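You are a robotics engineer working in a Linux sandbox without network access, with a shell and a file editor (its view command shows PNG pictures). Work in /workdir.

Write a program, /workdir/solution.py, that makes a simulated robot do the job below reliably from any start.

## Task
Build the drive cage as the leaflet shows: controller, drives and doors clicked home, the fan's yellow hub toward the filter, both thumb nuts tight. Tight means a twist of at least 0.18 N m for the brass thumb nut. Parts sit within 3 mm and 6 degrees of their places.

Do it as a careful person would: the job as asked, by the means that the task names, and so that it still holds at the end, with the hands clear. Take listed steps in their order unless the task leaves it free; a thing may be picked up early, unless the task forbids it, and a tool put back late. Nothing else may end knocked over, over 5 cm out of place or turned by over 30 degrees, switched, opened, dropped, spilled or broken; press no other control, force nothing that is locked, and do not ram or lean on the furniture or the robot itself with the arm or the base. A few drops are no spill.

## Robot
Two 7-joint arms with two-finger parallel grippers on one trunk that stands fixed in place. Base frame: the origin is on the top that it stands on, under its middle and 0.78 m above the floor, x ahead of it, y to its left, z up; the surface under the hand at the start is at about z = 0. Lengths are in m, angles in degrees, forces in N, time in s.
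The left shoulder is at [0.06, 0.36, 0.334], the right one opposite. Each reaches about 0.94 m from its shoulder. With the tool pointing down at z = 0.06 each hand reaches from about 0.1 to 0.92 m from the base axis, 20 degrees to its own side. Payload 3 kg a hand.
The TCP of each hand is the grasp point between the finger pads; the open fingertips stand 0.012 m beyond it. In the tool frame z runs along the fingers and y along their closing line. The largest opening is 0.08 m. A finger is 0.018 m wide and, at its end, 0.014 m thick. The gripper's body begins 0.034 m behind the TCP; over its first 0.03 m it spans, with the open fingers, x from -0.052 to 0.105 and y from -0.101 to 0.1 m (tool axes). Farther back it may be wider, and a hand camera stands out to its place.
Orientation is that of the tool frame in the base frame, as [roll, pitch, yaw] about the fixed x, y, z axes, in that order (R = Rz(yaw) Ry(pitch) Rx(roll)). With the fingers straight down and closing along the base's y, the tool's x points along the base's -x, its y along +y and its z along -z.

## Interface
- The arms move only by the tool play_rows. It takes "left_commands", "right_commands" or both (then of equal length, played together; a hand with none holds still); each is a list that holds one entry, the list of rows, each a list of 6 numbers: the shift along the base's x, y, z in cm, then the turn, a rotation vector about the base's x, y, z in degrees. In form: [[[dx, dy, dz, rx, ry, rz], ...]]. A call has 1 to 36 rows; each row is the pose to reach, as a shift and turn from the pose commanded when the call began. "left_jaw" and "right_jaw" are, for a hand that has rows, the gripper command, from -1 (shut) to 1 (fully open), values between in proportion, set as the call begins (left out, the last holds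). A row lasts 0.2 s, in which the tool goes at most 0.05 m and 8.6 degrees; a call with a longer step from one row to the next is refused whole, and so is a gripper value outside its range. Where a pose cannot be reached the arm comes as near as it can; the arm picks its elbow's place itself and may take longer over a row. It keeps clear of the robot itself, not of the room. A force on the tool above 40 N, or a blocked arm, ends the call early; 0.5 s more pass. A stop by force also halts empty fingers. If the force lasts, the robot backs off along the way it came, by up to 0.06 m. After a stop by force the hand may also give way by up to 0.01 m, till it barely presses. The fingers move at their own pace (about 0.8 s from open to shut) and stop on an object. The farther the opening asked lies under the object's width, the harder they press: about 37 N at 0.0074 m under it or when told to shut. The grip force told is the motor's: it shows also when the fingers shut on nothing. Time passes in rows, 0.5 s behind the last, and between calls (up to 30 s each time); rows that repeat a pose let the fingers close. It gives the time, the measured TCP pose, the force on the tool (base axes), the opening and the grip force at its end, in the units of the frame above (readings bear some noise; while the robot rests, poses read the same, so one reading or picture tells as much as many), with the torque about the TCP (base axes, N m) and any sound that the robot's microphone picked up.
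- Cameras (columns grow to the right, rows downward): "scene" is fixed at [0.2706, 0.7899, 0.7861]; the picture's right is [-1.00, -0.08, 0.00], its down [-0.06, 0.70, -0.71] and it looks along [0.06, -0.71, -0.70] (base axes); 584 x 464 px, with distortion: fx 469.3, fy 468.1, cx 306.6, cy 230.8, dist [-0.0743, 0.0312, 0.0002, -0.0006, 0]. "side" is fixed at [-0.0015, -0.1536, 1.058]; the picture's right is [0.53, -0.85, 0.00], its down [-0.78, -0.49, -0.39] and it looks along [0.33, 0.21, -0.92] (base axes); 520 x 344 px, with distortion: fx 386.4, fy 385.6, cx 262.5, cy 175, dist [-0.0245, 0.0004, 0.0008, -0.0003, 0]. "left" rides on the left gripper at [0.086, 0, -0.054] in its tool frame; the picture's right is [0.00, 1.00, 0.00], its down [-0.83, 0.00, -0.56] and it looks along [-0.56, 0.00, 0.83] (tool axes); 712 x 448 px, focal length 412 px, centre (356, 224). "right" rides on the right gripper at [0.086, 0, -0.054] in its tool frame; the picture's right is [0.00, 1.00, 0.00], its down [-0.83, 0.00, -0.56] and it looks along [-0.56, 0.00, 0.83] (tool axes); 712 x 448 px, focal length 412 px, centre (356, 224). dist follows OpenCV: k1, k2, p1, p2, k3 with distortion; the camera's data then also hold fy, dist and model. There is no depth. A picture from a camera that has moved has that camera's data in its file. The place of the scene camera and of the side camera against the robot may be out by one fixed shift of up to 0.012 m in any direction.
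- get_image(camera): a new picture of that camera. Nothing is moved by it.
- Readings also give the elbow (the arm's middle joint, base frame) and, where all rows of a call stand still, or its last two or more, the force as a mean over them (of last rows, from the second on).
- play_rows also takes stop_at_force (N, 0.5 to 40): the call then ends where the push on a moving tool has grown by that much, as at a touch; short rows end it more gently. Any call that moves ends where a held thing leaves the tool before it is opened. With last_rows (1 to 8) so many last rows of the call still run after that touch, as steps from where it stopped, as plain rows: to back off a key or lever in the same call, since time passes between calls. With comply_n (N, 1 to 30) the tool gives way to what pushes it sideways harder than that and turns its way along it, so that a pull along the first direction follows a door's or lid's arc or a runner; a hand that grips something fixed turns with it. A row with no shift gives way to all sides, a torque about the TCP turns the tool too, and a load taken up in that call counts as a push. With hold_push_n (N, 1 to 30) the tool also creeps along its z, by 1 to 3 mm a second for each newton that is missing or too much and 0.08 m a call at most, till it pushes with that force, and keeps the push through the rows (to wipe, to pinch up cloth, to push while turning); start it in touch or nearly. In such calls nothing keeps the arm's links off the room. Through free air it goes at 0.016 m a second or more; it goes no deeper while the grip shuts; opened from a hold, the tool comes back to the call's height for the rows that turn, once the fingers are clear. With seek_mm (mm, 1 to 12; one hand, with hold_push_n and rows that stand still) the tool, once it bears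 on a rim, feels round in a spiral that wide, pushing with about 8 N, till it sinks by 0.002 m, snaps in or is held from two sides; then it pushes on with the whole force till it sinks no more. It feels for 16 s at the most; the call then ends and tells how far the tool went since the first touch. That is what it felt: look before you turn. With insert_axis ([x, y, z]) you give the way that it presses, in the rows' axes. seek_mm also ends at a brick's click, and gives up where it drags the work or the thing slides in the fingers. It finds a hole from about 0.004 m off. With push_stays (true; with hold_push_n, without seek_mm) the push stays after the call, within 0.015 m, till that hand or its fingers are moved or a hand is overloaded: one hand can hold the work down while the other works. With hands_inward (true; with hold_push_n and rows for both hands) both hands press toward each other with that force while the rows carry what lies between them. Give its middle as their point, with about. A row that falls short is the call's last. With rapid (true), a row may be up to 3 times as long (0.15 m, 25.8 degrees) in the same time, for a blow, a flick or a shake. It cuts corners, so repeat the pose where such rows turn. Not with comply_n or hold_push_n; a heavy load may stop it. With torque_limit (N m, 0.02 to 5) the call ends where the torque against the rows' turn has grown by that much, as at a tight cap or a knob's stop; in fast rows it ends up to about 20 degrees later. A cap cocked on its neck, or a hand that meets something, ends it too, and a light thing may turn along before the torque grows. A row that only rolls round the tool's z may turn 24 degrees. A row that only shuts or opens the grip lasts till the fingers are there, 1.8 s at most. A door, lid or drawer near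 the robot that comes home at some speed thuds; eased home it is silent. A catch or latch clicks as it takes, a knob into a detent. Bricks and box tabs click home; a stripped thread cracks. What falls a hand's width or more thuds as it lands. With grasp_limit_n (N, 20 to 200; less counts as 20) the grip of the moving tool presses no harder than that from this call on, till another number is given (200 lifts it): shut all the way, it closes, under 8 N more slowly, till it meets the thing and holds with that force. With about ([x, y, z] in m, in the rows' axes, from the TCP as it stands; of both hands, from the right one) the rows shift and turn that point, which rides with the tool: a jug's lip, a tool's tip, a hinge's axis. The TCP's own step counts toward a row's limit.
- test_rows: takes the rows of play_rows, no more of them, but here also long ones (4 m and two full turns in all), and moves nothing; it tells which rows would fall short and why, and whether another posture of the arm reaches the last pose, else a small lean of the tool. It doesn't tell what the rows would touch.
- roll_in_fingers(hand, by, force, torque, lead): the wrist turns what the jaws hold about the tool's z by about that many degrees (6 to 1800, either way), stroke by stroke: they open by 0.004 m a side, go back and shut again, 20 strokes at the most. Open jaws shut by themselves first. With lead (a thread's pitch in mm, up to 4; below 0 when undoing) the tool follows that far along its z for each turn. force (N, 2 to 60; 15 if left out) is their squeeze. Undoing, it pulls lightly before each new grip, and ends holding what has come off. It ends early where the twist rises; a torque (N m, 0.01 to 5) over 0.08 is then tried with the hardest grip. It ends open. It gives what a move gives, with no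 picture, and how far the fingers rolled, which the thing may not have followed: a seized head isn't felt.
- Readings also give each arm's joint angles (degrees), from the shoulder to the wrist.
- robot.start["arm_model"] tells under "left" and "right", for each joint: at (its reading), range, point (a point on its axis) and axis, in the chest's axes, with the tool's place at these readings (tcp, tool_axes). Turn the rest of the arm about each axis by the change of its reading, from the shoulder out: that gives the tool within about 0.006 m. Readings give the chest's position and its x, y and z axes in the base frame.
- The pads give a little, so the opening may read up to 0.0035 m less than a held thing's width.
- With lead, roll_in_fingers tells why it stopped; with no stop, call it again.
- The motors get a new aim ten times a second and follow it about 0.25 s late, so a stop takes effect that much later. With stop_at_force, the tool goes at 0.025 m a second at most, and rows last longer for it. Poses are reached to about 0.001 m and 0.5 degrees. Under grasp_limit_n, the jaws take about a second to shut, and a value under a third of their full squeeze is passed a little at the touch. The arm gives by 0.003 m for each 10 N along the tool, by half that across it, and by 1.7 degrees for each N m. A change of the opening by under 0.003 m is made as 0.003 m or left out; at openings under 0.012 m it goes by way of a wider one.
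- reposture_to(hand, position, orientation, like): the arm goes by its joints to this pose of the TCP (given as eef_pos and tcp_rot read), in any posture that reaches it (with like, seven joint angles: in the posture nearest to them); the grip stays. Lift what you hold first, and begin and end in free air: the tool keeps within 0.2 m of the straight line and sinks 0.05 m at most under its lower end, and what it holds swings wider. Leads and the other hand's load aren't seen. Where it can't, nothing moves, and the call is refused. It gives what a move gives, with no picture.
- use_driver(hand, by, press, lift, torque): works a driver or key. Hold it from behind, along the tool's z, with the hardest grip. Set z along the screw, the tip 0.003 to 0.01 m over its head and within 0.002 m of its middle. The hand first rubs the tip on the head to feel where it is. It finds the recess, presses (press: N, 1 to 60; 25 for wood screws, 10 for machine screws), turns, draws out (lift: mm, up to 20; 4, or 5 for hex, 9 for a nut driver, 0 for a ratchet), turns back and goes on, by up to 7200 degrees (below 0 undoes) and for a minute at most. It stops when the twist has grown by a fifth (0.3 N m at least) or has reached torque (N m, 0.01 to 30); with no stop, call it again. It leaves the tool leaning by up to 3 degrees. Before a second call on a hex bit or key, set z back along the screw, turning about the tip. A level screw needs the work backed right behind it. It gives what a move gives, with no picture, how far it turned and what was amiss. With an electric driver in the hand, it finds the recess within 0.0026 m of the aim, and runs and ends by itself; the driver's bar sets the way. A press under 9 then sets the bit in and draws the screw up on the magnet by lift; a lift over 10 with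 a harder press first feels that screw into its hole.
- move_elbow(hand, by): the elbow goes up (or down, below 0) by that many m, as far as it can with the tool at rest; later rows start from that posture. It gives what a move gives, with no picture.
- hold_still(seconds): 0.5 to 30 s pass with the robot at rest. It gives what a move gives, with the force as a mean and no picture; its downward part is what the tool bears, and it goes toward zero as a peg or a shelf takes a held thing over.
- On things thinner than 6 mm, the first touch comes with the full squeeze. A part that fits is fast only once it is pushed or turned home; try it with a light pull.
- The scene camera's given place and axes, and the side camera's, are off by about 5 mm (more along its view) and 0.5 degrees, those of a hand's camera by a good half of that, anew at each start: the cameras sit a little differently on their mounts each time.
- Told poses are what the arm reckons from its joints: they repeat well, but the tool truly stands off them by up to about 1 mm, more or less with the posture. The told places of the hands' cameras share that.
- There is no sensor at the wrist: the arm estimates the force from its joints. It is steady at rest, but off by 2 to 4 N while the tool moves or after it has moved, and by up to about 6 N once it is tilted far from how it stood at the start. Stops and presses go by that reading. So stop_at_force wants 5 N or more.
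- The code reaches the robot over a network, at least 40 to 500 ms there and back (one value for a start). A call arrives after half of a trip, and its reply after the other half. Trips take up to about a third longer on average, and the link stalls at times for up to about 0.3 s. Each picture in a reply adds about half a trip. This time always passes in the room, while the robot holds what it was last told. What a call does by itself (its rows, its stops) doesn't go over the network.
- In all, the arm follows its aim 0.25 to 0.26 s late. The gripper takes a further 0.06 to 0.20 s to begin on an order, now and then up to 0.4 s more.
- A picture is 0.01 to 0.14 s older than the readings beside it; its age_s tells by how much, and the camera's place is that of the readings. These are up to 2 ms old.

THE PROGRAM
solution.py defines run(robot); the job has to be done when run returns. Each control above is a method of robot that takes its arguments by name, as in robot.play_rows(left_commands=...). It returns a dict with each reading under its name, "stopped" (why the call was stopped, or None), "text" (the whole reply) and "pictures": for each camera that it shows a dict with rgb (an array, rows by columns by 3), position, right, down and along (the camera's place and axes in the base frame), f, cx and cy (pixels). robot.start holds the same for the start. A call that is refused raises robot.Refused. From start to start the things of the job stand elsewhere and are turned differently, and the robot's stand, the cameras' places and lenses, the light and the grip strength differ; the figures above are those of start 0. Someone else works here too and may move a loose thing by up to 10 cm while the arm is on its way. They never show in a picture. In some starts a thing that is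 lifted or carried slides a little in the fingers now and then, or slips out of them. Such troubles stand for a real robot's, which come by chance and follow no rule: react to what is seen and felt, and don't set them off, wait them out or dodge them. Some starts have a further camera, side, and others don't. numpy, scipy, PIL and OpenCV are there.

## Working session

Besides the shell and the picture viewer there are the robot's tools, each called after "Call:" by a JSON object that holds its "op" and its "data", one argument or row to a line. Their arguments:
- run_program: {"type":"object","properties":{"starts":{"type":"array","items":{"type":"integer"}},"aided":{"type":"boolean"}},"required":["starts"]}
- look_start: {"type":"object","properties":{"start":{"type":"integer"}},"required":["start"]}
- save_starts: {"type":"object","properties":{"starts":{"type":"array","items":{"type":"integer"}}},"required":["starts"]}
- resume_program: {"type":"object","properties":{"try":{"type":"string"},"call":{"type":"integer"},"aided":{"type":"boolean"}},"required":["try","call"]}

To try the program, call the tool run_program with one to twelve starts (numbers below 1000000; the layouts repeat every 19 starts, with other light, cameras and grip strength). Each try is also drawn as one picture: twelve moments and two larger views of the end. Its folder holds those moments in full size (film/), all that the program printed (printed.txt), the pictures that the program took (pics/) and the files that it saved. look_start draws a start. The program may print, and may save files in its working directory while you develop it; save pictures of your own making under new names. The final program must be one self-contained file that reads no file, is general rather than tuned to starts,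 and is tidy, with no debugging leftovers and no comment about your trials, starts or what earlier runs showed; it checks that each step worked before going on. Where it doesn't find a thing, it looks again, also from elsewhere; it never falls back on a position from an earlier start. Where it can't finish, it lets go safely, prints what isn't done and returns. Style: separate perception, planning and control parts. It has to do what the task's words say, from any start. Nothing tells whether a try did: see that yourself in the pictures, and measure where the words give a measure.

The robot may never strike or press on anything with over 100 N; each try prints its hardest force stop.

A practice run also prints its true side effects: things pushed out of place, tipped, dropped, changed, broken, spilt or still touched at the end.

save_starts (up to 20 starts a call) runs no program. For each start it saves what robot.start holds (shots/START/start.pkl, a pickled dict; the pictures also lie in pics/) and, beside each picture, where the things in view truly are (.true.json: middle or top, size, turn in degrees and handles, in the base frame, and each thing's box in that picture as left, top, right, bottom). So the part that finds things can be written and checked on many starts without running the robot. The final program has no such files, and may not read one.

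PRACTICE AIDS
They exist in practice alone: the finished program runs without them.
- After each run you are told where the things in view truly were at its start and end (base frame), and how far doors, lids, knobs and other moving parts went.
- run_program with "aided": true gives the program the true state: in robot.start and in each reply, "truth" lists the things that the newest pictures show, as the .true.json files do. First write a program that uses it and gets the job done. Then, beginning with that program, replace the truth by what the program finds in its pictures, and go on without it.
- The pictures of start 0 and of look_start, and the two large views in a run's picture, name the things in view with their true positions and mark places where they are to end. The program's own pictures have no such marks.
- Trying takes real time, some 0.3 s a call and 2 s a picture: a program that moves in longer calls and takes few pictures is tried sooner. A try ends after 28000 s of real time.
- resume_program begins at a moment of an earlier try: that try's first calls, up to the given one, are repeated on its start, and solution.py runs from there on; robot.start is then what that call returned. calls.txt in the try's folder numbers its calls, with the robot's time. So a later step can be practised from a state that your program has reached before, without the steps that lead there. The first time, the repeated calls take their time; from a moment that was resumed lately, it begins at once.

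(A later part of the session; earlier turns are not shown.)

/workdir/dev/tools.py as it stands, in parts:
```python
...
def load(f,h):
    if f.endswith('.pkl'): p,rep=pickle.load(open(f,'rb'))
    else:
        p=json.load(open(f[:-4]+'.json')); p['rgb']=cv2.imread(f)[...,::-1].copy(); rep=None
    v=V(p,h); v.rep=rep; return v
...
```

View /workdir/v/a.png

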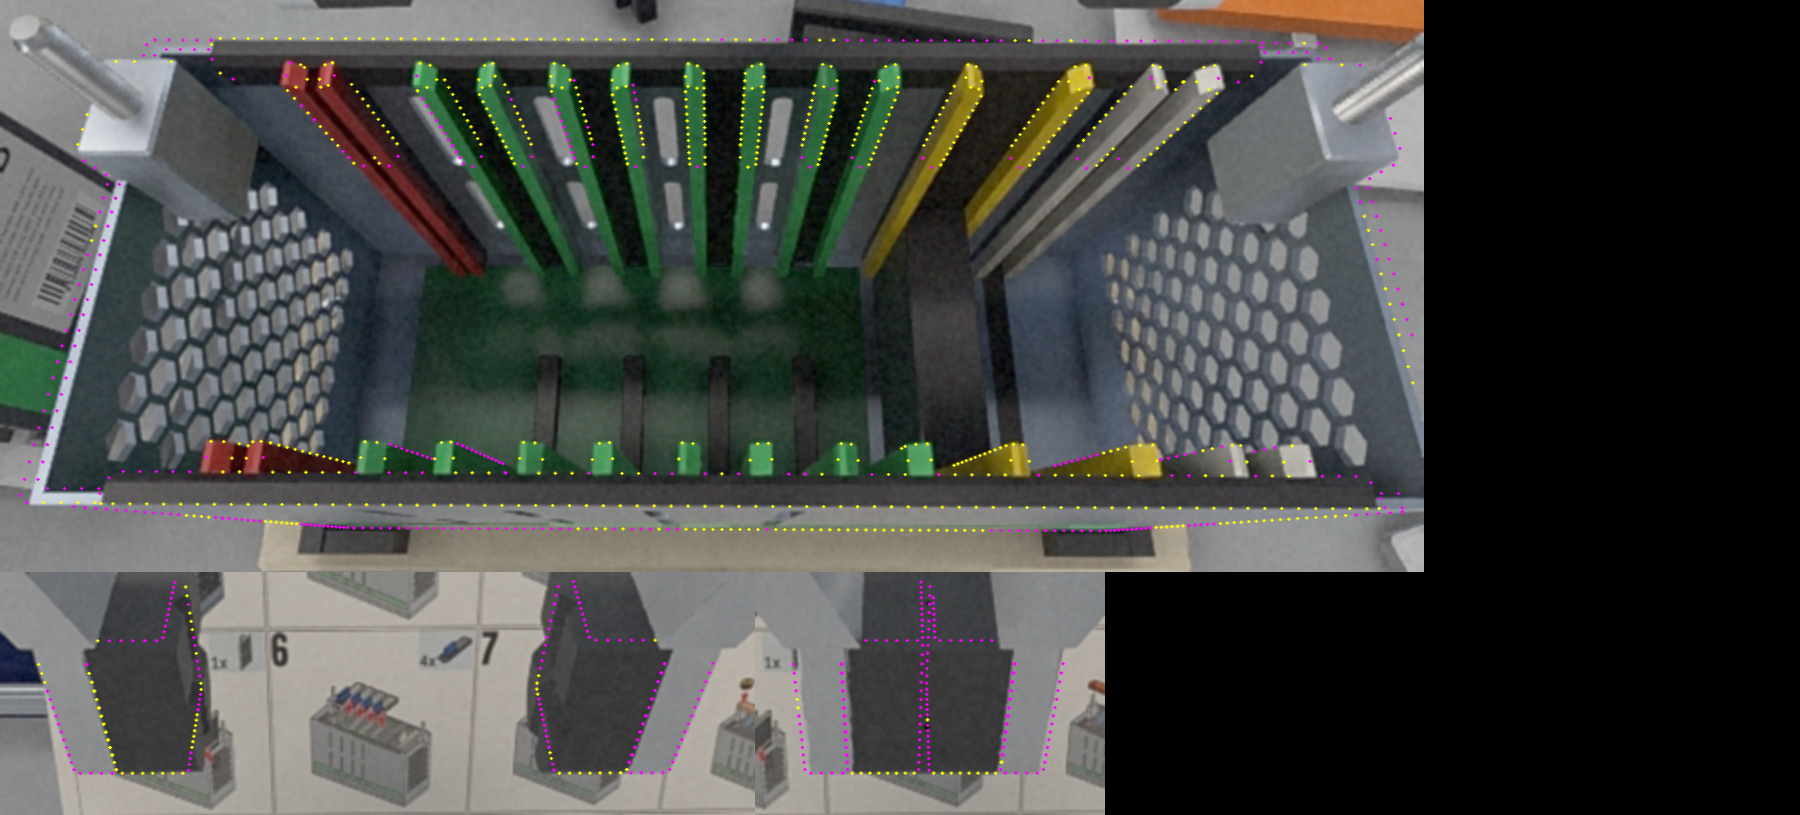

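```bash
cd /workdir && ls -la . src dev && cat src/a_geometry.py src/b_shapes.py
```

```text
.:
total 44
drwxr-xr-x  9 agent agent 4096 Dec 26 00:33 .
drwxr-xr-x 22 root  root  4096 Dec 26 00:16 ..
drwxr-xr-x  2 agent agent 4096 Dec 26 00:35 dev
drwxr-xr-x  2 agent agent 4096 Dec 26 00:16 pics
drwxr-xr-x  7 agent agent 4096 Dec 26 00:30 runs
drwxr-xr-x 21 agent agent 4096 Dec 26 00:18 shots
-rw-r--r--  1 agent agent 3204 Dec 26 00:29 solution.py
drwxr-xr-x  2 agent agent 4096 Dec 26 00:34 src
drwxr-xr-x  3 agent agent 4096 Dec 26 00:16 start0
drwxr-xr-x  2 agent agent 4096 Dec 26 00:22 v

dev:
total 36
drwxr-xr-x 2 agent agent 4096 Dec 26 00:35 .
drwxr-xr-x 9 agent agent 4096 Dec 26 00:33 ..
-rw-r--r-- 1 agent agent 2540 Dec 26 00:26 ba.py
-rw-r--r-- 1 agent agent 2054 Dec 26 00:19 base.py
-rw-r--r-- 1 agent agent  286 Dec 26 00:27 cal0.pkl
-rw-r--r-- 1 agent agent 3480 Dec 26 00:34 lib.py
-rw-r--r-- 1 agent agent  770 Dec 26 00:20 mont.py
-rw-r--r-- 1 agent agent  457 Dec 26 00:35 mount0.pkl
-rw-r--r-- 1 agent agent 2044 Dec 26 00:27 tools.py

src:
total 32
drwxr-xr-x 2 agent agent  4096 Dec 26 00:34 .
drwxr-xr-x 9 agent agent  4096 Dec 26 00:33 ..
-rw-r--r-- 1 agent agent  6269 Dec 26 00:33 a_geometry.py
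-rw-r--r-- 1 agent agent  4048 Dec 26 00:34 b_shapes.py
-rw-r--r-- 1 agent agent 12023 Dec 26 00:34 c_edges.py
"""Builds the drive cage: controller, drives, fan, filter, doors, lock bar and thumb nuts.

The file has four parts: geometry and the shapes of the parts, perception (the hand cameras and
model fitting), planning (kinematics, clearance, grasps) and control (motions and the job itself).
Lengths are in metres and angles in degrees, except that shapes are written in millimetres.
"""
import itertools

import cv2
import numpy as np
from scipy.spatial import ConvexHull
from scipy.spatial.transform import Rotation

MM = 1e-3
HANDS = ("left", "right")


# ======================================================================================
# Geometry
# ======================================================================================

def unit(v):
    v = np.asarray(v, float)
    return v / np.maximum(np.linalg.norm(v, axis=-1, keepdims=True), 1e-12)


def shift(x=0.0, y=0.0, z=0.0):
    T = np.eye(4)
    T[:3, 3] = x, y, z
    return T


def turn(axis, degrees):
    """The pose that turns about "x", "y" or "z"."""
    i, j = {"x": (1, 2), "y": (2, 0), "z": (0, 1)}[axis]
    c, s = np.cos(np.radians(degrees)), np.sin(np.radians(degrees))
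    T = np.eye(4)
    T[i, i], T[i, j], T[j, i], T[j, j] = c, -s, s, c
    return T


def frame(position, rotation):
    T = np.eye(4)
    T[:3, :3], T[:3, 3] = rotation, position
    return T


def inverse(T):
    return frame(-T[:3, :3].T @ T[:3, 3], T[:3, :3].T)


def carry(T, points):
    return np.asarray(points) @ T[:3, :3].T + T[:3, 3]


def twist(step):
    """The pose for a shift and a rotation vector (radians)."""
    return frame(step[:3], cv2.Rodrigues(np.array(step[3:6], float))[0])


def rotation_vector(R):
    return Rotation.from_matrix(R).as_rotvec()


def gap_between(A, B):
    """How far two poses are apart: metres and degrees."""
    cosine = (np.trace(A[:3, :3].T @ B[:3, :3]) - 1) / 2
    return np.linalg.norm(A[:3, 3] - B[:3, 3]), np.degrees(np.arccos(np.clip(cosine, -1, 1)))


def blend(A, B, shares):
    """Poses on the straight way from A to B."""
    spin = rotation_vector(B[:3, :3] @ A[:3, :3].T)
    return [frame(A[:3, 3] + s * (B[:3, 3] - A[:3, 3]), cv2.Rodrigues(s * spin)[0] @ A[:3, :3])
            for s in shares]


def heading(T):
    return np.degrees(np.arctan2(T[1, 0], T[0, 0]))


class Solid:
    """A convex body of one colour. `bevel` is the radius of its edges; `plain` edges are not fitted."""

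    def __init__(self, corners_mm, colour, bevel=0.0, plain=False):
        self.corners = np.array(corners_mm, float) * MM
        self.colour, self.bevel, self.plain = colour, bevel * MM, plain
        hull = ConvexHull(self.corners)
        planes = np.unique(np.round(hull.equations, 7) + 0.0, axis=0)
        self.normals, self.offsets = planes[:, :3], -planes[:, 3]
        self.centre = (self.corners.min(0) + self.corners.max(0)) / 2
        self.radius = np.linalg.norm(self.corners - self.centre, axis=1).max()
        on = np.abs(self.corners @ self.normals.T - self.offsets) < 1e-6
        self.edges = []
        for a, b in itertools.combinations(range(len(planes)), 2):
            ends = self.corners[on[:, a] & on[:, b]]
            if len(ends) == 2:
                self.edges.append((ends[0], ends[1], a, b))


def box(xs, ys, zs, colour, **more):
    return Solid(list(itertools.product(xs, ys, zs)), colour, **more)


def prism(outline, axis, span, colour, **more):
    """An outline in the two other axes, drawn out along axis 0, 1 or 2."""
    return Solid([np.insert(np.array(p, float), axis, w) for p in outline for w in span], colour, **more)


def disc(centre, radius, axis, span, colour, sides=16, **more):
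    angles = np.arange(sides) * 2 * np.pi / sides
    reach = radius * 2 / (1 + np.cos(np.pi / sides))
    return prism(np.array(centre) + reach * np.c_[np.cos(angles), np.sin(angles)], axis, span, colour, **more)


def pm(half):
    return -half, half


class Shape:
    """A rigid thing made of solids, with points along its edges for fitting it to pictures."""

    def __init__(self, solids, spacing=1.5):
        self.solids = solids
        self.corners = np.vstack([s.corners for s in solids])
        self.centre = (self.corners.min(0) + self.corners.max(0)) / 2
        self.radius = np.linalg.norm(self.corners - self.centre, axis=1).max()
        rows = []
        for index, solid in enumerate(solids):
            for start, end, a, b in ([] if solid.plain else solid.edges):
                length = np.linalg.norm(end - start)
                usable = length - 2 * solid.bevel
                if usable < 0.6 * MM:
                    continue
                count = max(1, int(usable / (spacing * MM)))
                for share in (solid.bevel + usable * (np.arange(count) + 0.5) / count) / length:
                    rows.append(np.r_[start + share * (end - start), (end - start) / length,
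                                      solid.normals[a], solid.normals[b], solid.bevel, index, a, b])
        rows = np.array(rows).reshape(-1, 16)
        self.points, self.tangents = rows[:, 0:3], rows[:, 3:6]
        self.side_a, self.side_b = rows[:, 6:9], rows[:, 9:12]
        self.bevels, self.owners, self.faces = rows[:, 12], rows[:, 13].astype(int), rows[:, 14:].astype(int)

    def cast(self, origin, rays):
        """For unit rays from one point: distance, solid (-1 for none) and normal of the first hit."""
        depth, which, normal = np.full(len(rays), np.inf), np.full(len(rays), -1), np.zeros((len(rays), 3))
        for index, solid in enumerate(self.solids):
            to_centre = solid.centre - origin
            near = np.flatnonzero(to_centre @ to_centre - (rays @ to_centre) ** 2 <= solid.radius ** 2)
            if not len(near):
                continue
            slope = rays[near] @ solid.normals.T
            slope[slope == 0] = 1e-12
            reach = (solid.offsets - solid.normals @ origin) / slope
            entries = np.where(slope < 0, reach, -np.inf)
            face, entry = entries.argmax(1), entries.max(1)
            hit = (entry < np.where(slope > 0, reach, np.inf).min(1)) & (entry > 0) & (entry < depth[near])
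            depth[near[hit]], which[near[hit]], normal[near[hit]] = entry[hit], index, solid.normals[face[hit]]
        return depth, which, normal


# --- The shapes. The cage's x runs from the controller to the filter, its y to the studs' side and
# --- its z up from the table. Each part has the cage's axes when it is in place.

COLOURS = {  # as an upward face looks where the table shows as TABLE_GREY
    "black": (42, 41, 42), "slate": (60, 59, 65), "green": (48, 150, 62), "red": (140, 30, 25),
    "yellow": (180, 150, 15), "white": (165, 162, 155), "blue": (45, 90, 170), "orange": (190, 80, 25),
    "brass": (165, 125, 35), "steel": (95, 105, 130), "silver": (150, 152, 160), "grey": (128, 128, 130),
    "tan": (130, 117, 92), "shade": (14, 18, 17), "finger": (200, 205, 210),
}
TABLE_GREY = 102.0
RIM, POST_TOP, STUD_TOP = 128.0, 135.0, 156.0
STUDS = ((-100.0, 22.0), (100.0, 22.0))
BAYS = (-50.0, -26.0, -2.0, 22.0)
GUIDES = [(-76.0, 2.2, "red")] + [(x, 7.6, "green") for x in BAYS] + [(52.0, 15.6, "yellow"), (80.0, 5.6, "white")]


def cage_shape():
    solids = [box(pm(104), pm(38), (10, 18), "shade", plain=True), box(pm(124), pm(52), (0, 10), "tan", plain=True)]
    for s in (-1, 1):
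        solids += [box(pm(106), (38 * s, 40 * s), (10, RIM - 0.4), "steel"),
                   box((104 * s, 106 * s), pm(38), (10, RIM - 0.4), "steel"),
                   prism([(35.4 * s, 122), (35.4 * s, 126), (37.4 * s, RIM), (40.1 * s, RIM), (40.1 * s, 126.5),
                          (38 * s, 122)], 0, pm(94), "black"),
                   box(pm(94), (37.8 * s, 38 * s), (18, 122), "shade", plain=True)]
        for (x, width, colour), t in itertools.product(GUIDES, (-1, 1)):
            inner, outer = x + t * width / 2, x + t * (width / 2 + 3.2)
            solids.append(prism([(inner, 95), (inner, RIM - 2.6), (inner + 2.2 * t, RIM - 0.4), (outer, RIM - 1.4),
                                 (outer, 95)], 1, (31 * s, 35.6 * s), colour))
    for x, y in STUDS:
        solids += [box((x - 7, x + 7), (y - 9, y + 9), (105, POST_TOP), "steel", bevel=0.8),
                   disc((x, y), 3, 2, (POST_TOP, STUD_TOP), "silver", sides=8, plain=True)]
    return Shape(solids, spacing=2.5)


def fingers_shape(gap):
    """Both fingers in the tool frame at an opening."""
    solids = []
    for s in (-1, 1):
        face = gap / MM / 2
        solids += [box(pm(8.0), (s * (face + 0.6), s * (face + 8.6)), (-6.5, 9.5), "black"),
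                   box(pm(8.0), (s * (face + 8.6), s * (face + 13.4)), (-6.5, 9.5), "finger"),
                   prism([(s * (face + 7), -6.5), (s * (face + 14), -6.5), (s * (face + 26), -24),
                          (s * (face + 26), -36), (s * (face + 16), -36), (s * (face + 16), -22)],
                         0, pm(10.5), "finger", plain=True)]
    return Shape(solids, spacing=1.0)


CAGE = cage_shape()
SHAPES = {
    "controller": Shape([box((-4, -2.4), pm(35), pm(55), "red"),
                         box((-2.4, 4), pm(19.5), (3, 52.5), "slate", plain=True)]),
    "drive": Shape([box(pm(3.5), pm(35), pm(50), "slate", bevel=1.0),
                    box(pm(3.6), (-30, -14), (-46, 50.1), "green")]),
    "fan": Shape([box(pm(7.5), pm(35), pm(35), "slate", bevel=0.5),
                  disc((0, 0), 13, 0, (7, 7.6), "yellow")]),
    "filter": Shape([box(pm(2.5), pm(35), (-64, 46), "white", bevel=0.5),
                     box(pm(2.5), (-28, -4), (46, 64), "white", bevel=0.8),
                     box(pm(2.55), pm(29), (-6, 40), "slate", plain=True),
                     box(pm(2.55), pm(29), (-58, -12), "slate", plain=True)]),
    "door": Shape([box(pm(11), pm(40), (-9, -1), "black", bevel=1.0),
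                   box(pm(3.5), pm(33.8), (-14.5, -9), "black"),
                   box(pm(4), (-34.5, -3.5), (-1, 14.5), "blue", bevel=1.0)]),
    "bar": Shape([box(pm(110), pm(9), pm(4), "orange", bevel=0.3)]
                 + [disc((x, 0), 3.5, 2, pm(4.02), "shade", sides=12) for x in pm(100)]),
    "nut": Shape([disc((0, 0), 12.7, 2, (-2.5, 6.5), "brass", sides=20),
                  disc((0, 0), 6, 2, (-6.5, -2.5), "brass", sides=12, plain=True),
                  disc((0, 0), 3, 2, (6, 6.52), "shade", sides=12)]),
}
```

```bash
cd /workdir && cat src/c_edges.py dev/lib.py dev/base.py; cat /tmp/a.py
```

```text
# ======================================================================================
# Perception
# ======================================================================================

class Picture:
    """A hand camera's picture, balanced on the table's grey, with the pose of the tool that took it."""

    def __init__(self, data, hand, tool, gap):
        self.hand, self.tool, self.gap = hand, tool, gap
        self.focal, self.centre = data["f"], np.array([data["cx"], data["cy"]]) - 0.5
        rgb = cv2.GaussianBlur(np.asarray(data["rgb"], np.float32), (0, 0), 0.6)
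        self.size = np.array(rgb.shape[1::-1])
        pixels = rgb[::4, ::4].reshape(-1, 3)
        level = pixels.mean(1)
        neutral = pixels[(np.ptp(pixels, axis=1) < 0.3 * level) & (level > 0.6 * np.median(level))]
        self.rgb = rgb * (TABLE_GREY / np.median(neutral if len(neutral) > 200 else pixels, axis=0))
        self.rgb = self.rgb.astype(np.float32)

    def project(self, points):
        """Pixels of points in the camera's frame."""
        return self.focal * points[..., :2] / np.maximum(points[..., 2:], 1e-4) + self.centre

    def rays(self, pixels):
        flat = (np.asarray(pixels, float) - self.centre) / self.focal
        return unit(np.concatenate([flat, np.ones(flat.shape[:-1] + (1,))], -1))

    def shows(self, pixels, border=0):
        return np.all((pixels >= border) & (pixels <= self.size - 1 - border), axis=-1)


class Sight:
    """A picture with its camera's pose, the way up and the other bodies (shape, pose), all in one frame."""

    def __init__(self, picture, camera, others=(), up=(0.0, 0.0, 1.0)):
        self.picture, self.camera, self.others, self.up = picture, camera, list(others), np.array(up)

    def render(self, bodies, pixels):
        """Distance, body, solid and expected colour at each pixel; what hits no body shows the table."""
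        rays = self.picture.rays(pixels) @ self.camera[:3, :3].T
        depth, body, solid = np.full(len(rays), np.inf), np.full(len(rays), -1), np.full(len(rays), -1)
        colour = np.full((len(rays), 3), TABLE_GREY)
        for index, (shape, pose) in enumerate(bodies):
            origin, local = carry(inverse(pose), self.camera[:3, 3]), rays @ pose[:3, :3]
            to_centre = shape.centre - origin
            near = np.flatnonzero(to_centre @ to_centre - np.maximum(local @ to_centre, 0) ** 2 <= shape.radius ** 2)
            if not len(near):
                continue
            distance, which, normal = shape.cast(origin, local[near])
            hit = distance < depth[near]
            upward = normal[hit] @ (self.up @ pose[:3, :3])
            palette = np.array([COLOURS[s.colour] for s in shape.solids], float)
            colour[near[hit]] = palette[which[hit]] * (0.58 + 0.42 * np.clip(upward, -0.3, 1))[:, None]
            depth[near[hit]], body[near[hit]], solid[near[hit]] = distance[hit], index, which[hit]
        return depth, body, solid, colour


class Outline:
    """The edges of a shape that should show in a sight, each with the step in colour to look for."""

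    LEAST_STEP = 26.0

    def __init__(self, shape, pose, sight):
        self.sight = sight
        picture, to_camera = sight.picture, inverse(sight.camera) @ pose
        eye = inverse(to_camera)[:3, 3]
        view = unit(shape.points - eye)
        facing_a, facing_b = (np.sum(side * view, 1) < 0 for side in (shape.side_a, shape.side_b))
        outward = unit(np.cross(shape.tangents, view))
        outward *= np.sign(np.sum(outward * (shape.side_a + shape.side_b), 1))[:, None]
        rounding = shape.bevels[:, None] * (outward - shape.side_a - shape.side_b)
        contour = facing_a != facing_b
        points = shape.points + np.where(contour[:, None], rounding, 0)
        local = carry(to_camera, points)
        ids = np.flatnonzero((contour | (facing_a & facing_b & (shape.bevels < 0.4 * MM))) & (local[:, 2] > 0.02)
                             & (np.abs(np.sum(view * shape.tangents, 1)) < 0.97)
                             & picture.shows(picture.project(local), 4))
        sharp = carry(to_camera, shape.points[ids])
        pixels = picture.project(sharp)
        along = unit(picture.project(sharp + 1e-4 * shape.tangents[ids] @ to_camera[:3, :3].T) - pixels)
        across = along[:, ::-1] * [1, -1]
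        depth, body, solid, colour = (
            a.reshape((4, len(ids)) + a.shape[1:]) for a in sight.render(
                [(shape, pose)] + sight.others, np.vstack([pixels + k * across for k in (-1.6, -0.05, 0.05, 1.6)])))
        distance = np.linalg.norm(sharp, axis=1)
        own = (body == 0) & (solid == shape.owners[ids]) & (np.abs(depth - distance) < 2 * MM)
        hidden = ((body != 0) & (depth < distance - 2 * MM)).any(0)
        step = colour[3] - colour[0]
        strength = np.linalg.norm(step, axis=1)
        keep = (own[1] | own[2]) & ~hidden & (strength > self.LEAST_STEP) & (
            np.sum((colour[2] - colour[1]) * step, 1) > 0.5 * strength ** 2)
        self.ids, self.points, self.across = ids[keep], points[ids[keep]], across[keep]
        self.direction, self.strength = unit(step[keep]).astype(np.float32), strength[keep]
        edges = shape.owners[self.ids] * 10000 + shape.faces[self.ids] @ [100, 1]
        _, edge, counts = np.unique(edges, return_inverse=True, return_counts=True)
        self.share = 1 / np.maximum(1, counts[edge] / 4)  # points of one edge share its errors
        self.found = self.weight = None

    def pixels(self, pose):
        return self.sight.picture.project(carry(inverse(self.sight.camera) @ pose, self.points))

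    def search(self, pose, radius):
        """Finds each edge point in the picture, within `radius` pixels across the edge."""
        pixels = self.pixels(pose)
        self.found, self.weight = pixels, np.zeros(len(pixels))
        if not len(pixels):
            return
        offsets = np.arange(-radius - 1.5, radius + 1.51, 0.5)
        line = pixels[:, None] + offsets[:, None] * self.across[:, None]
        profile = 0
        for k in (-1.5, 0, 1.5):
            at = (line + k * self.across[:, None, ::-1] * [1, -1]).astype(np.float32)
            profile = profile + cv2.remap(self.sight.picture.rgb, at[..., 0], at[..., 1], cv2.INTER_CUBIC,
                                          borderMode=cv2.BORDER_REPLICATE) / 3
        level = np.einsum("nsc,nc->ns", profile, self.direction)
        slope = level[:, 4:] - level[:, :-4]
        left, middle, right = slope[:, :-2], slope[:, 1:-1], slope[:, 2:]
        places = offsets[3:-3]
        merit = np.minimum(middle / self.strength[:, None], 0.6) * np.exp(-0.5 * (places / radius) ** 2)
        merit[(middle < left) | (middle <= right) | (middle < 7)] = 0
        rows, best = np.arange(len(pixels)), merit.argmax(1)
        a, b, c = left[rows, best], middle[rows, best], right[rows, best]
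        offset = places[best] + 0.25 * np.clip((c - a) / np.maximum(2 * b - a - c, 1e-6), -1, 1)
        self.found = pixels + offset[:, None] * self.across
        self.weight = np.where(merit[rows, best] > 0, np.clip(b / 30, 0, 1) ** 2, 0)

    def misses(self, pose):
        return np.sum((self.found - self.pixels(pose)) * self.across, 1)

    def equations(self, pose, scale):
        """Misses in pixels, their robust weights, the points, and how a shift of a point changes its miss."""
        world, camera = carry(pose, self.points), self.sight.camera
        local = carry(inverse(camera), world)
        depth = np.maximum(local[:, 2:], 1e-3)
        pull = np.c_[self.across, -np.sum(self.across * local[:, :2], 1) / depth[:, 0]] * self.sight.picture.focal / depth
        miss = self.misses(pose)
        weight = self.weight * self.share / (1 + (miss / scale) ** 2) ** 2 / max(0.5, scale / 2) ** 2
        return miss, weight, world, pull @ camera[:3, :3].T

    def matched(self, pose, within=1.2):
        return (self.weight > 0) & (np.abs(self.misses(pose)) < within)


class Fit:
    """A fitted pose, the share of expected edge points that the pictures bear out, and their number."""

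    def __init__(self, pose, outlines, information):
        self.pose, self.outlines = pose, outlines
        matched = [o.matched(pose) for o in outlines]
        self.count = int(sum(m.sum() for m in matched))
        self.support = self.count / max(1, sum(len(m) for m in matched))
        self.spread = np.sqrt(np.diag(np.linalg.inv(information)))


def fit_pose(shape, pose, sights, slack, radii=(6, 3, 2), prior=None):
    """Fits a pose to the sights' edges. `slack` is how far it may be from the prior: three shifts in mm
    and three turns in degrees, along the frame's axes."""
    prior = pose if prior is None else prior
    stiffness = np.diag(1 / np.r_[np.array(slack[:3]) * MM, np.radians(slack[3:])] ** 2)
    information, outlines = stiffness, []
    for radius in radii:
        outlines = [Outline(shape, pose, sight) for sight in sights]
        for outline in outlines:
            outline.search(pose, radius)
        for scale in (radius, radius / 2, radius / 2, radius / 2.5):
            information = stiffness.copy()
            drive = stiffness @ np.r_[prior[:3, 3] - pose[:3, 3], rotation_vector(prior[:3, :3] @ pose[:3, :3].T)]
            for outline in outlines:
                miss, weight, world, pull = outline.equations(pose, scale)
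                rows = np.c_[pull, np.cross(world - pose[:3, 3], pull)]
                information += rows.T @ (rows * weight[:, None])
                drive += rows.T @ (miss * weight)
            step = np.linalg.solve(information, drive)
            pose = frame(pose[:3, 3] + step[:3], twist(step)[:3, :3] @ pose[:3, :3])
    return Fit(pose, outlines, information)


def fit_mount(mount, told, pictures, cage=None, radii=(5, 3, 2, 2)):
    """Fits where a camera sits on its hand, from the fingers in its pictures and, if given, the cage.
    Returns the mount and the cage's pose."""
    stiffness = np.diag(1 / np.r_[[4 * MM] * 3, np.radians([0.3] * 3), [0.1, 0.1, 1.5 * MM],
                                  np.radians([0.2, 0.2, 30])] ** 2)
    level = np.eye(4) if cage is None else shift(*cage[:2, 3]) @ turn("z", heading(cage))
    pose = level if cage is None else cage
    openings = {round(p.gap, 2): p for p in pictures}.values()
    for radius in radii:
        hands = [Outline(fingers_shape(p.gap), np.eye(4), Sight(p, mount, up=(0, 0, -1))) for p in openings]
        views = [] if cage is None else [
            Outline(CAGE, pose, Sight(p, p.tool @ mount, [(fingers_shape(p.gap), p.tool)])) for p in pictures]
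        for outline in hands + views:
            outline.search(pose if outline in views else np.eye(4), radius)
        for scale in (radius, radius / 2, radius / 2, radius / 2.5):
            information = stiffness.copy()
            drive = stiffness @ np.concatenate([
                np.r_[a[:3, 3] - b[:3, 3], rotation_vector(a[:3, :3] @ b[:3, :3].T)]
                for a, b in ((told, mount), (level, pose))])
            for outline in hands + views:
                on_cage = outline in views
                tool = outline.sight.picture.tool if on_cage else np.eye(4)
                outline.sight.camera = tool @ mount
                miss, weight, world, pull = outline.equations(pose if on_cage else np.eye(4), scale)
                lever = np.cross(world - outline.sight.camera[:3, 3], pull)
                rows = np.c_[-pull @ tool[:3, :3], -lever @ tool[:3, :3],
                             on_cage * np.c_[pull, np.cross(world - pose[:3, 3], pull)]]
                weight = weight * (0.02 if on_cage else 1.0)  # the arm's own errors enter the cage's views
                information += rows.T @ (rows * weight[:, None])
                drive += rows.T @ (miss * weight)
            step = np.linalg.solve(information, drive)
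            mount, pose = (frame(T[:3, 3] + s[:3], twist(s)[:3, :3] @ T[:3, :3])
                           for T, s in ((mount, step[:6]), (pose, step[6:])))
    return mount, pose
import glob, pickle, json, sys, os
for _f in sorted(glob.glob('/workdir/src/*.py')): exec(compile(open(_f).read(), _f, 'exec'), globals())
np.set_printoptions(precision=2, suppress=True, linewidth=170)
def told_camera(d):
    U,_,W=np.linalg.svd(np.array([d['right'],d['down'],d['along']],float).T); return frame(d['position'],U@W)
def tool_of(rep,hand): return frame(rep[hand+'_eef_pos'],Rotation.from_euler('xyz',rep[hand+'_tcp_rot'],degrees=True).as_matrix())
def told_mount(st,hand): return inverse(tool_of(st,hand))@told_camera(st['pictures'][hand])
ST0=pickle.load(open('/workdir/shots/0/start.pkl','rb'))
def loadp(f,hand,M0=None):
    d,rep=pickle.load(open(f,'rb')); M0=told_mount(ST0,hand) if M0 is None else M0
    p=Picture(d,hand,told_camera(d)@inverse(M0),rep[hand+'_finger_gap']); p.rep=rep; return p
def show(outlines,poses,s=2,crop=True,gamma=1.5):
    o=outlines[0]; im=(255*np.clip(o.sight.picture.rgb/255,0,1)**(1/gamma)).astype(np.uint8)[...,::-1]
    im=cv2.resize(im,None,fx=s,fy=s,interpolation=cv2.INTER_CUBIC); al=[]
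    for o,T in zip(outlines,poses):
        px=o.pixels(T); m=o.matched(T); al.append(px)
        for u,g in zip((px+.5)*s-.5,m): cv2.circle(im,tuple(np.round(u*8).astype(int)),8,(0,255,255) if g else (255,0,255),-1,cv2.LINE_AA,3)
    al=np.vstack(al)
    if crop and len(al):
        lo=np.maximum((al.min(0)-20)*s,0).astype(int); hi=((al.max(0)+20)*s).astype(int); im=im[lo[1]:hi[1],lo[0]:hi[0]]
    return cv2.rotate(im,cv2.ROTATE_180)
def sheet(ims,out,width=1800):
    rows=[];cur=[];w=0
    for i in ims:
        if w+i.shape[1]>width and cur: rows.append(cur);cur=[];w=0
        cur.append(i[:,:width]);w+=i.shape[1]
    rows.append(cur)
    R=[]
    for r in rows:
        H=max(i.shape[0] for i in r); x=np.hstack([cv2.copyMakeBorder(i,0,H-i.shape[0],0,0,0) for i in r]); R.append(cv2.copyMakeBorder(x,0,0,0,width-x.shape[1],0))
    cv2.imwrite(out,np.vstack(R))
def pr(T): return f"{T[:3,3]*1e3} {Rotation.from_matrix(T[:3,:3]).as_euler('xyz',degrees=True)}"
def face_fit(shape,items,sd=0.7,group=None):
    """items: list of (pose, [outlines]); every pose is free (6 dof, loose); returns plane shifts in mm"""
    keys={}
    for i,s in enumerate(shape.solids):
        for k in range(len(s.normals)): keys[(i,k)]=group(i,s,k) if group else (i,k)
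    names=sorted(set(keys.values()),key=str); col={n:j for j,n in enumerate(names)}; n=len(names)
    N=n+6*len(items); H=np.zeros((N,N)); g=np.zeros(N); H[:n,:n]+=np.eye(n)/(sd*MM)**2; H0=np.diag(H)[:n].copy()
    for j,(T,os_) in enumerate(items):
        H[n+6*j:n+6*j+6,n+6*j:n+6*j+6]+=np.diag(1/np.r_[[2*MM]*3,np.radians([1]*3)]**2)
        for o in os_:
            miss,w,X,pull=o.equations(T,1.5); J=np.zeros((len(miss),N)); J[:,n+6*j:n+6*j+6]=np.c_[pull,np.cross(X-T[:3,3],pull)]
            pl=pull@T[:3,:3]
            for r,i in enumerate(o.ids):
                A=np.linalg.inv(np.array([shape.side_a[i],shape.side_b[i],shape.tangents[i]])); d=pl[r]@A
                for c in (0,1): J[r,col[keys[(shape.owners[i],shape.faces[i,c])]]]+=d[c]
            H+=J.T@(J*w[:,None]); g+=J.T@(miss*w)
    x=np.linalg.solve(H,g); s=np.sqrt(np.diag(np.linalg.inv(H)))
    for nm,j in col.items():
        if s[j]>0.9*sd*MM: continue
        if group: print('   ',nm,'%+.2f (%.2f)'%(x[j]/MM,s[j]/MM))
        else:
            so=shape.solids[nm[0]]; print('   ',nm[0],so.colour,so.normals[nm[1]],'%.2f -> %.2f (%.2f)'%(so.offsets[nm[1]]/MM,(so.offsets[nm[1]]+x[j])/MM,s[j]/MM))
import numpy as np, cv2, time, pickle
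from scipy.spatial.transform import Rotation as Rot

def Rz(d): return Rot.from_euler('z', d, degrees=True).as_matrix()
def Ry(d): return Rot.from_euler('y', d, degrees=True).as_matrix()
def Rx(d): return Rot.from_euler('x', d, degrees=True).as_matrix()
DOWN = np.diag([-1., 1., -1.])
CAM_T = np.array([0.086, 0, -0.054])
CAM_R = np.array([[0,1,0],[-0.827,0,-0.5624],[-0.5624,0,0.827]]).T

class Arm:
    def __init__(s, robot, hand):
        s.r, s.h = robot, hand
        s.take(robot.start); s.p, s.R = s.mp.copy(), s.mR.copy()
    def take(s, rep):
        s.rep = rep
        s.mp = np.array(rep[s.h+'_eef_pos'], float)
        s.mR = Rot.from_euler('xyz', rep[s.h+'_tcp_rot'], degrees=True).as_matrix()
    def move(s, p=None, R=None, jaw=None, step=0.04, astep=8, hold=1, **kw):
        p = s.p if p is None else np.array(p, float); R = s.R if R is None else R
        rv = Rot.from_matrix(R @ s.R.T).as_rotvec(degrees=True); d = p - s.p
        n = int(max(1, np.ceil(np.linalg.norm(d)/step), np.ceil(np.linalg.norm(rv)/astep)))
        if n + hold > 36:
            s.move(s.p + d/2, Rot.from_rotvec(rv/2, degrees=True).as_matrix() @ s.R, jaw, step, astep, 0, **kw)
            return s.move(p, R, None, step, astep, hold, **kw)
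        rows = [list(np.r_[d*100, rv]*min(1, (i+1)/n)) for i in range(n+hold)]
        a = {s.h+'_commands': [[[float(x) for x in r] for r in rows]]}
        if jaw is not None: a[s.h+'_jaw'] = jaw
        rep = s.r.play_rows(**a, **kw)
        s.take(rep)
        s.p, s.R = p, R
        if rep['stopped']:
            print('STOPPED', rep['stopped'])
            s.p, s.R = s.mp.copy(), s.mR.copy()
        return rep
    def cam_to(s, target, dist, yaw=0, pitch=0):
        """pitch: camera's angle from straight down, toward heading yaw"""
        R = Rz(yaw) @ Ry(34.2 - pitch) @ DOWN
        c = np.array(target) - dist * (R @ CAM_R[:, 2])
        return s.move(c - R @ CAM_T, R)
    def pic(s):
        rep = s.r.get_image(camera=s.h)
        return rep['pictures'][s.h]
exec(open('/workdir/dev/lib.py').read())
import time
ims=[];M={};items=[];fit_items=[]
for hand in HANDS:
    h=hand[0]; M0=told_mount(ST0,hand)
    jaws=[loadp(f'runs/004_start0/{h}jaw{k}.pkl',hand) for k in (19,20,22)]
    cg=[loadp(f'runs/004_start0/{h}cage{k}.pkl',hand) for k in range(15)]
    m,_=fit_mount(M0,M0,jaws+cg[:1],None,(24,12,6,3,2)); print(hand,'fingers',pr(inverse(M0)@m))
    C=shift(.34,.13)@turn('z',-90); t=time.time()
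    m,C=fit_mount(m,M0,jaws+cg,C); print('both',pr(inverse(M0)@m),'cage',pr(C),time.time()-t); M[hand]=m
    for p in cg:
        f=fit_pose(CAGE,C,[Sight(p,p.tool@m,[(fingers_shape(p.gap),p.tool)])],(5,5,5,.3,.3,2),(3,2)); items.append((f.pose,f.outlines))
        if hand=='left': print('  ',pr(f.pose),round(f.support,2),f.count)
    ims.append(show(items[-2][1],[items[-2][0]]))
    os_=[]
    for p in jaws+cg[:1]:
        o=Outline(fingers_shape(p.gap),np.eye(4),Sight(p,m,up=(0,0,-1))); o.search(np.eye(4),3); os_.append(o)
    ims+= [show([o],[np.eye(4)]) for o in os_[1:3]]; fit_items.append((np.eye(4),os_[:2]+os_[3:]))
pickle.dump(M,open('dev/mount0.pkl','wb'))
face_fit(fingers_shape(0.04),fit_items)
def grp(i,s,k):
    n=s.normals[k]*np.array([np.sign(s.centre[0]) if s.colour in('steel','black') else 1,np.sign(s.centre[1]) or 1,1]); n=tuple(np.round(n,1)+0)
    if s.colour in('red','green','yellow','white'):
        if abs(n[0])==1: return (s.colour,'x%.0f'%(s.centre[0]/MM),float(n[0]),round(float(s.offsets[k]*n[0]/MM),1))
        return ('guide',abs(float(n[0])),float(n[1]),float(n[2]),len([1 for q in s.normals[:k] if abs(q[0])==abs(s.normals[k][0]) and abs(q[2]-s.normals[k][2])<1e-6])*0, 'in' if s.normals[k][0]*(min(GUIDES,key=lambda g:abs(g[0]*MM-s.centre[0]))[0]*MM-s.centre[0])>0 else 'out')
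    return (s.colour,round(float(abs(s.centre[0])/MM)),tuple(map(float,n)),round(float(s.offsets[k]/MM),1))
face_fit(CAGE,items,group=grp)
sheet(ims[:3],'v/a.png')
```

```bash
cd /workdir && cat > /tmp/a.py <<'EOF'
exec(open('/workdir/dev/lib.py').read())
ims=[]
for k in (19,20,21,22):
    d,rep=pickle.load(open(f'runs/004_start0/ljaw{k}.pkl','rb'))
    im=d['rgb'][...,::-1]
    print(rep['left_finger_gap'])
    if k in (20,22): ims.append(cv2.resize((255*(im[230:448,180:530]/255)**(1/1.6)).astype(np.uint8),None,fx=3.5,fy=3.5,interpolation=cv2.INTER_CUBIC)[:560])
cv2.imwrite('v/a.png',np.vstack(ims))
EOF
python3 /tmp/a.py
```

```text
0.0601
0.0402
0.0199
0.0
```

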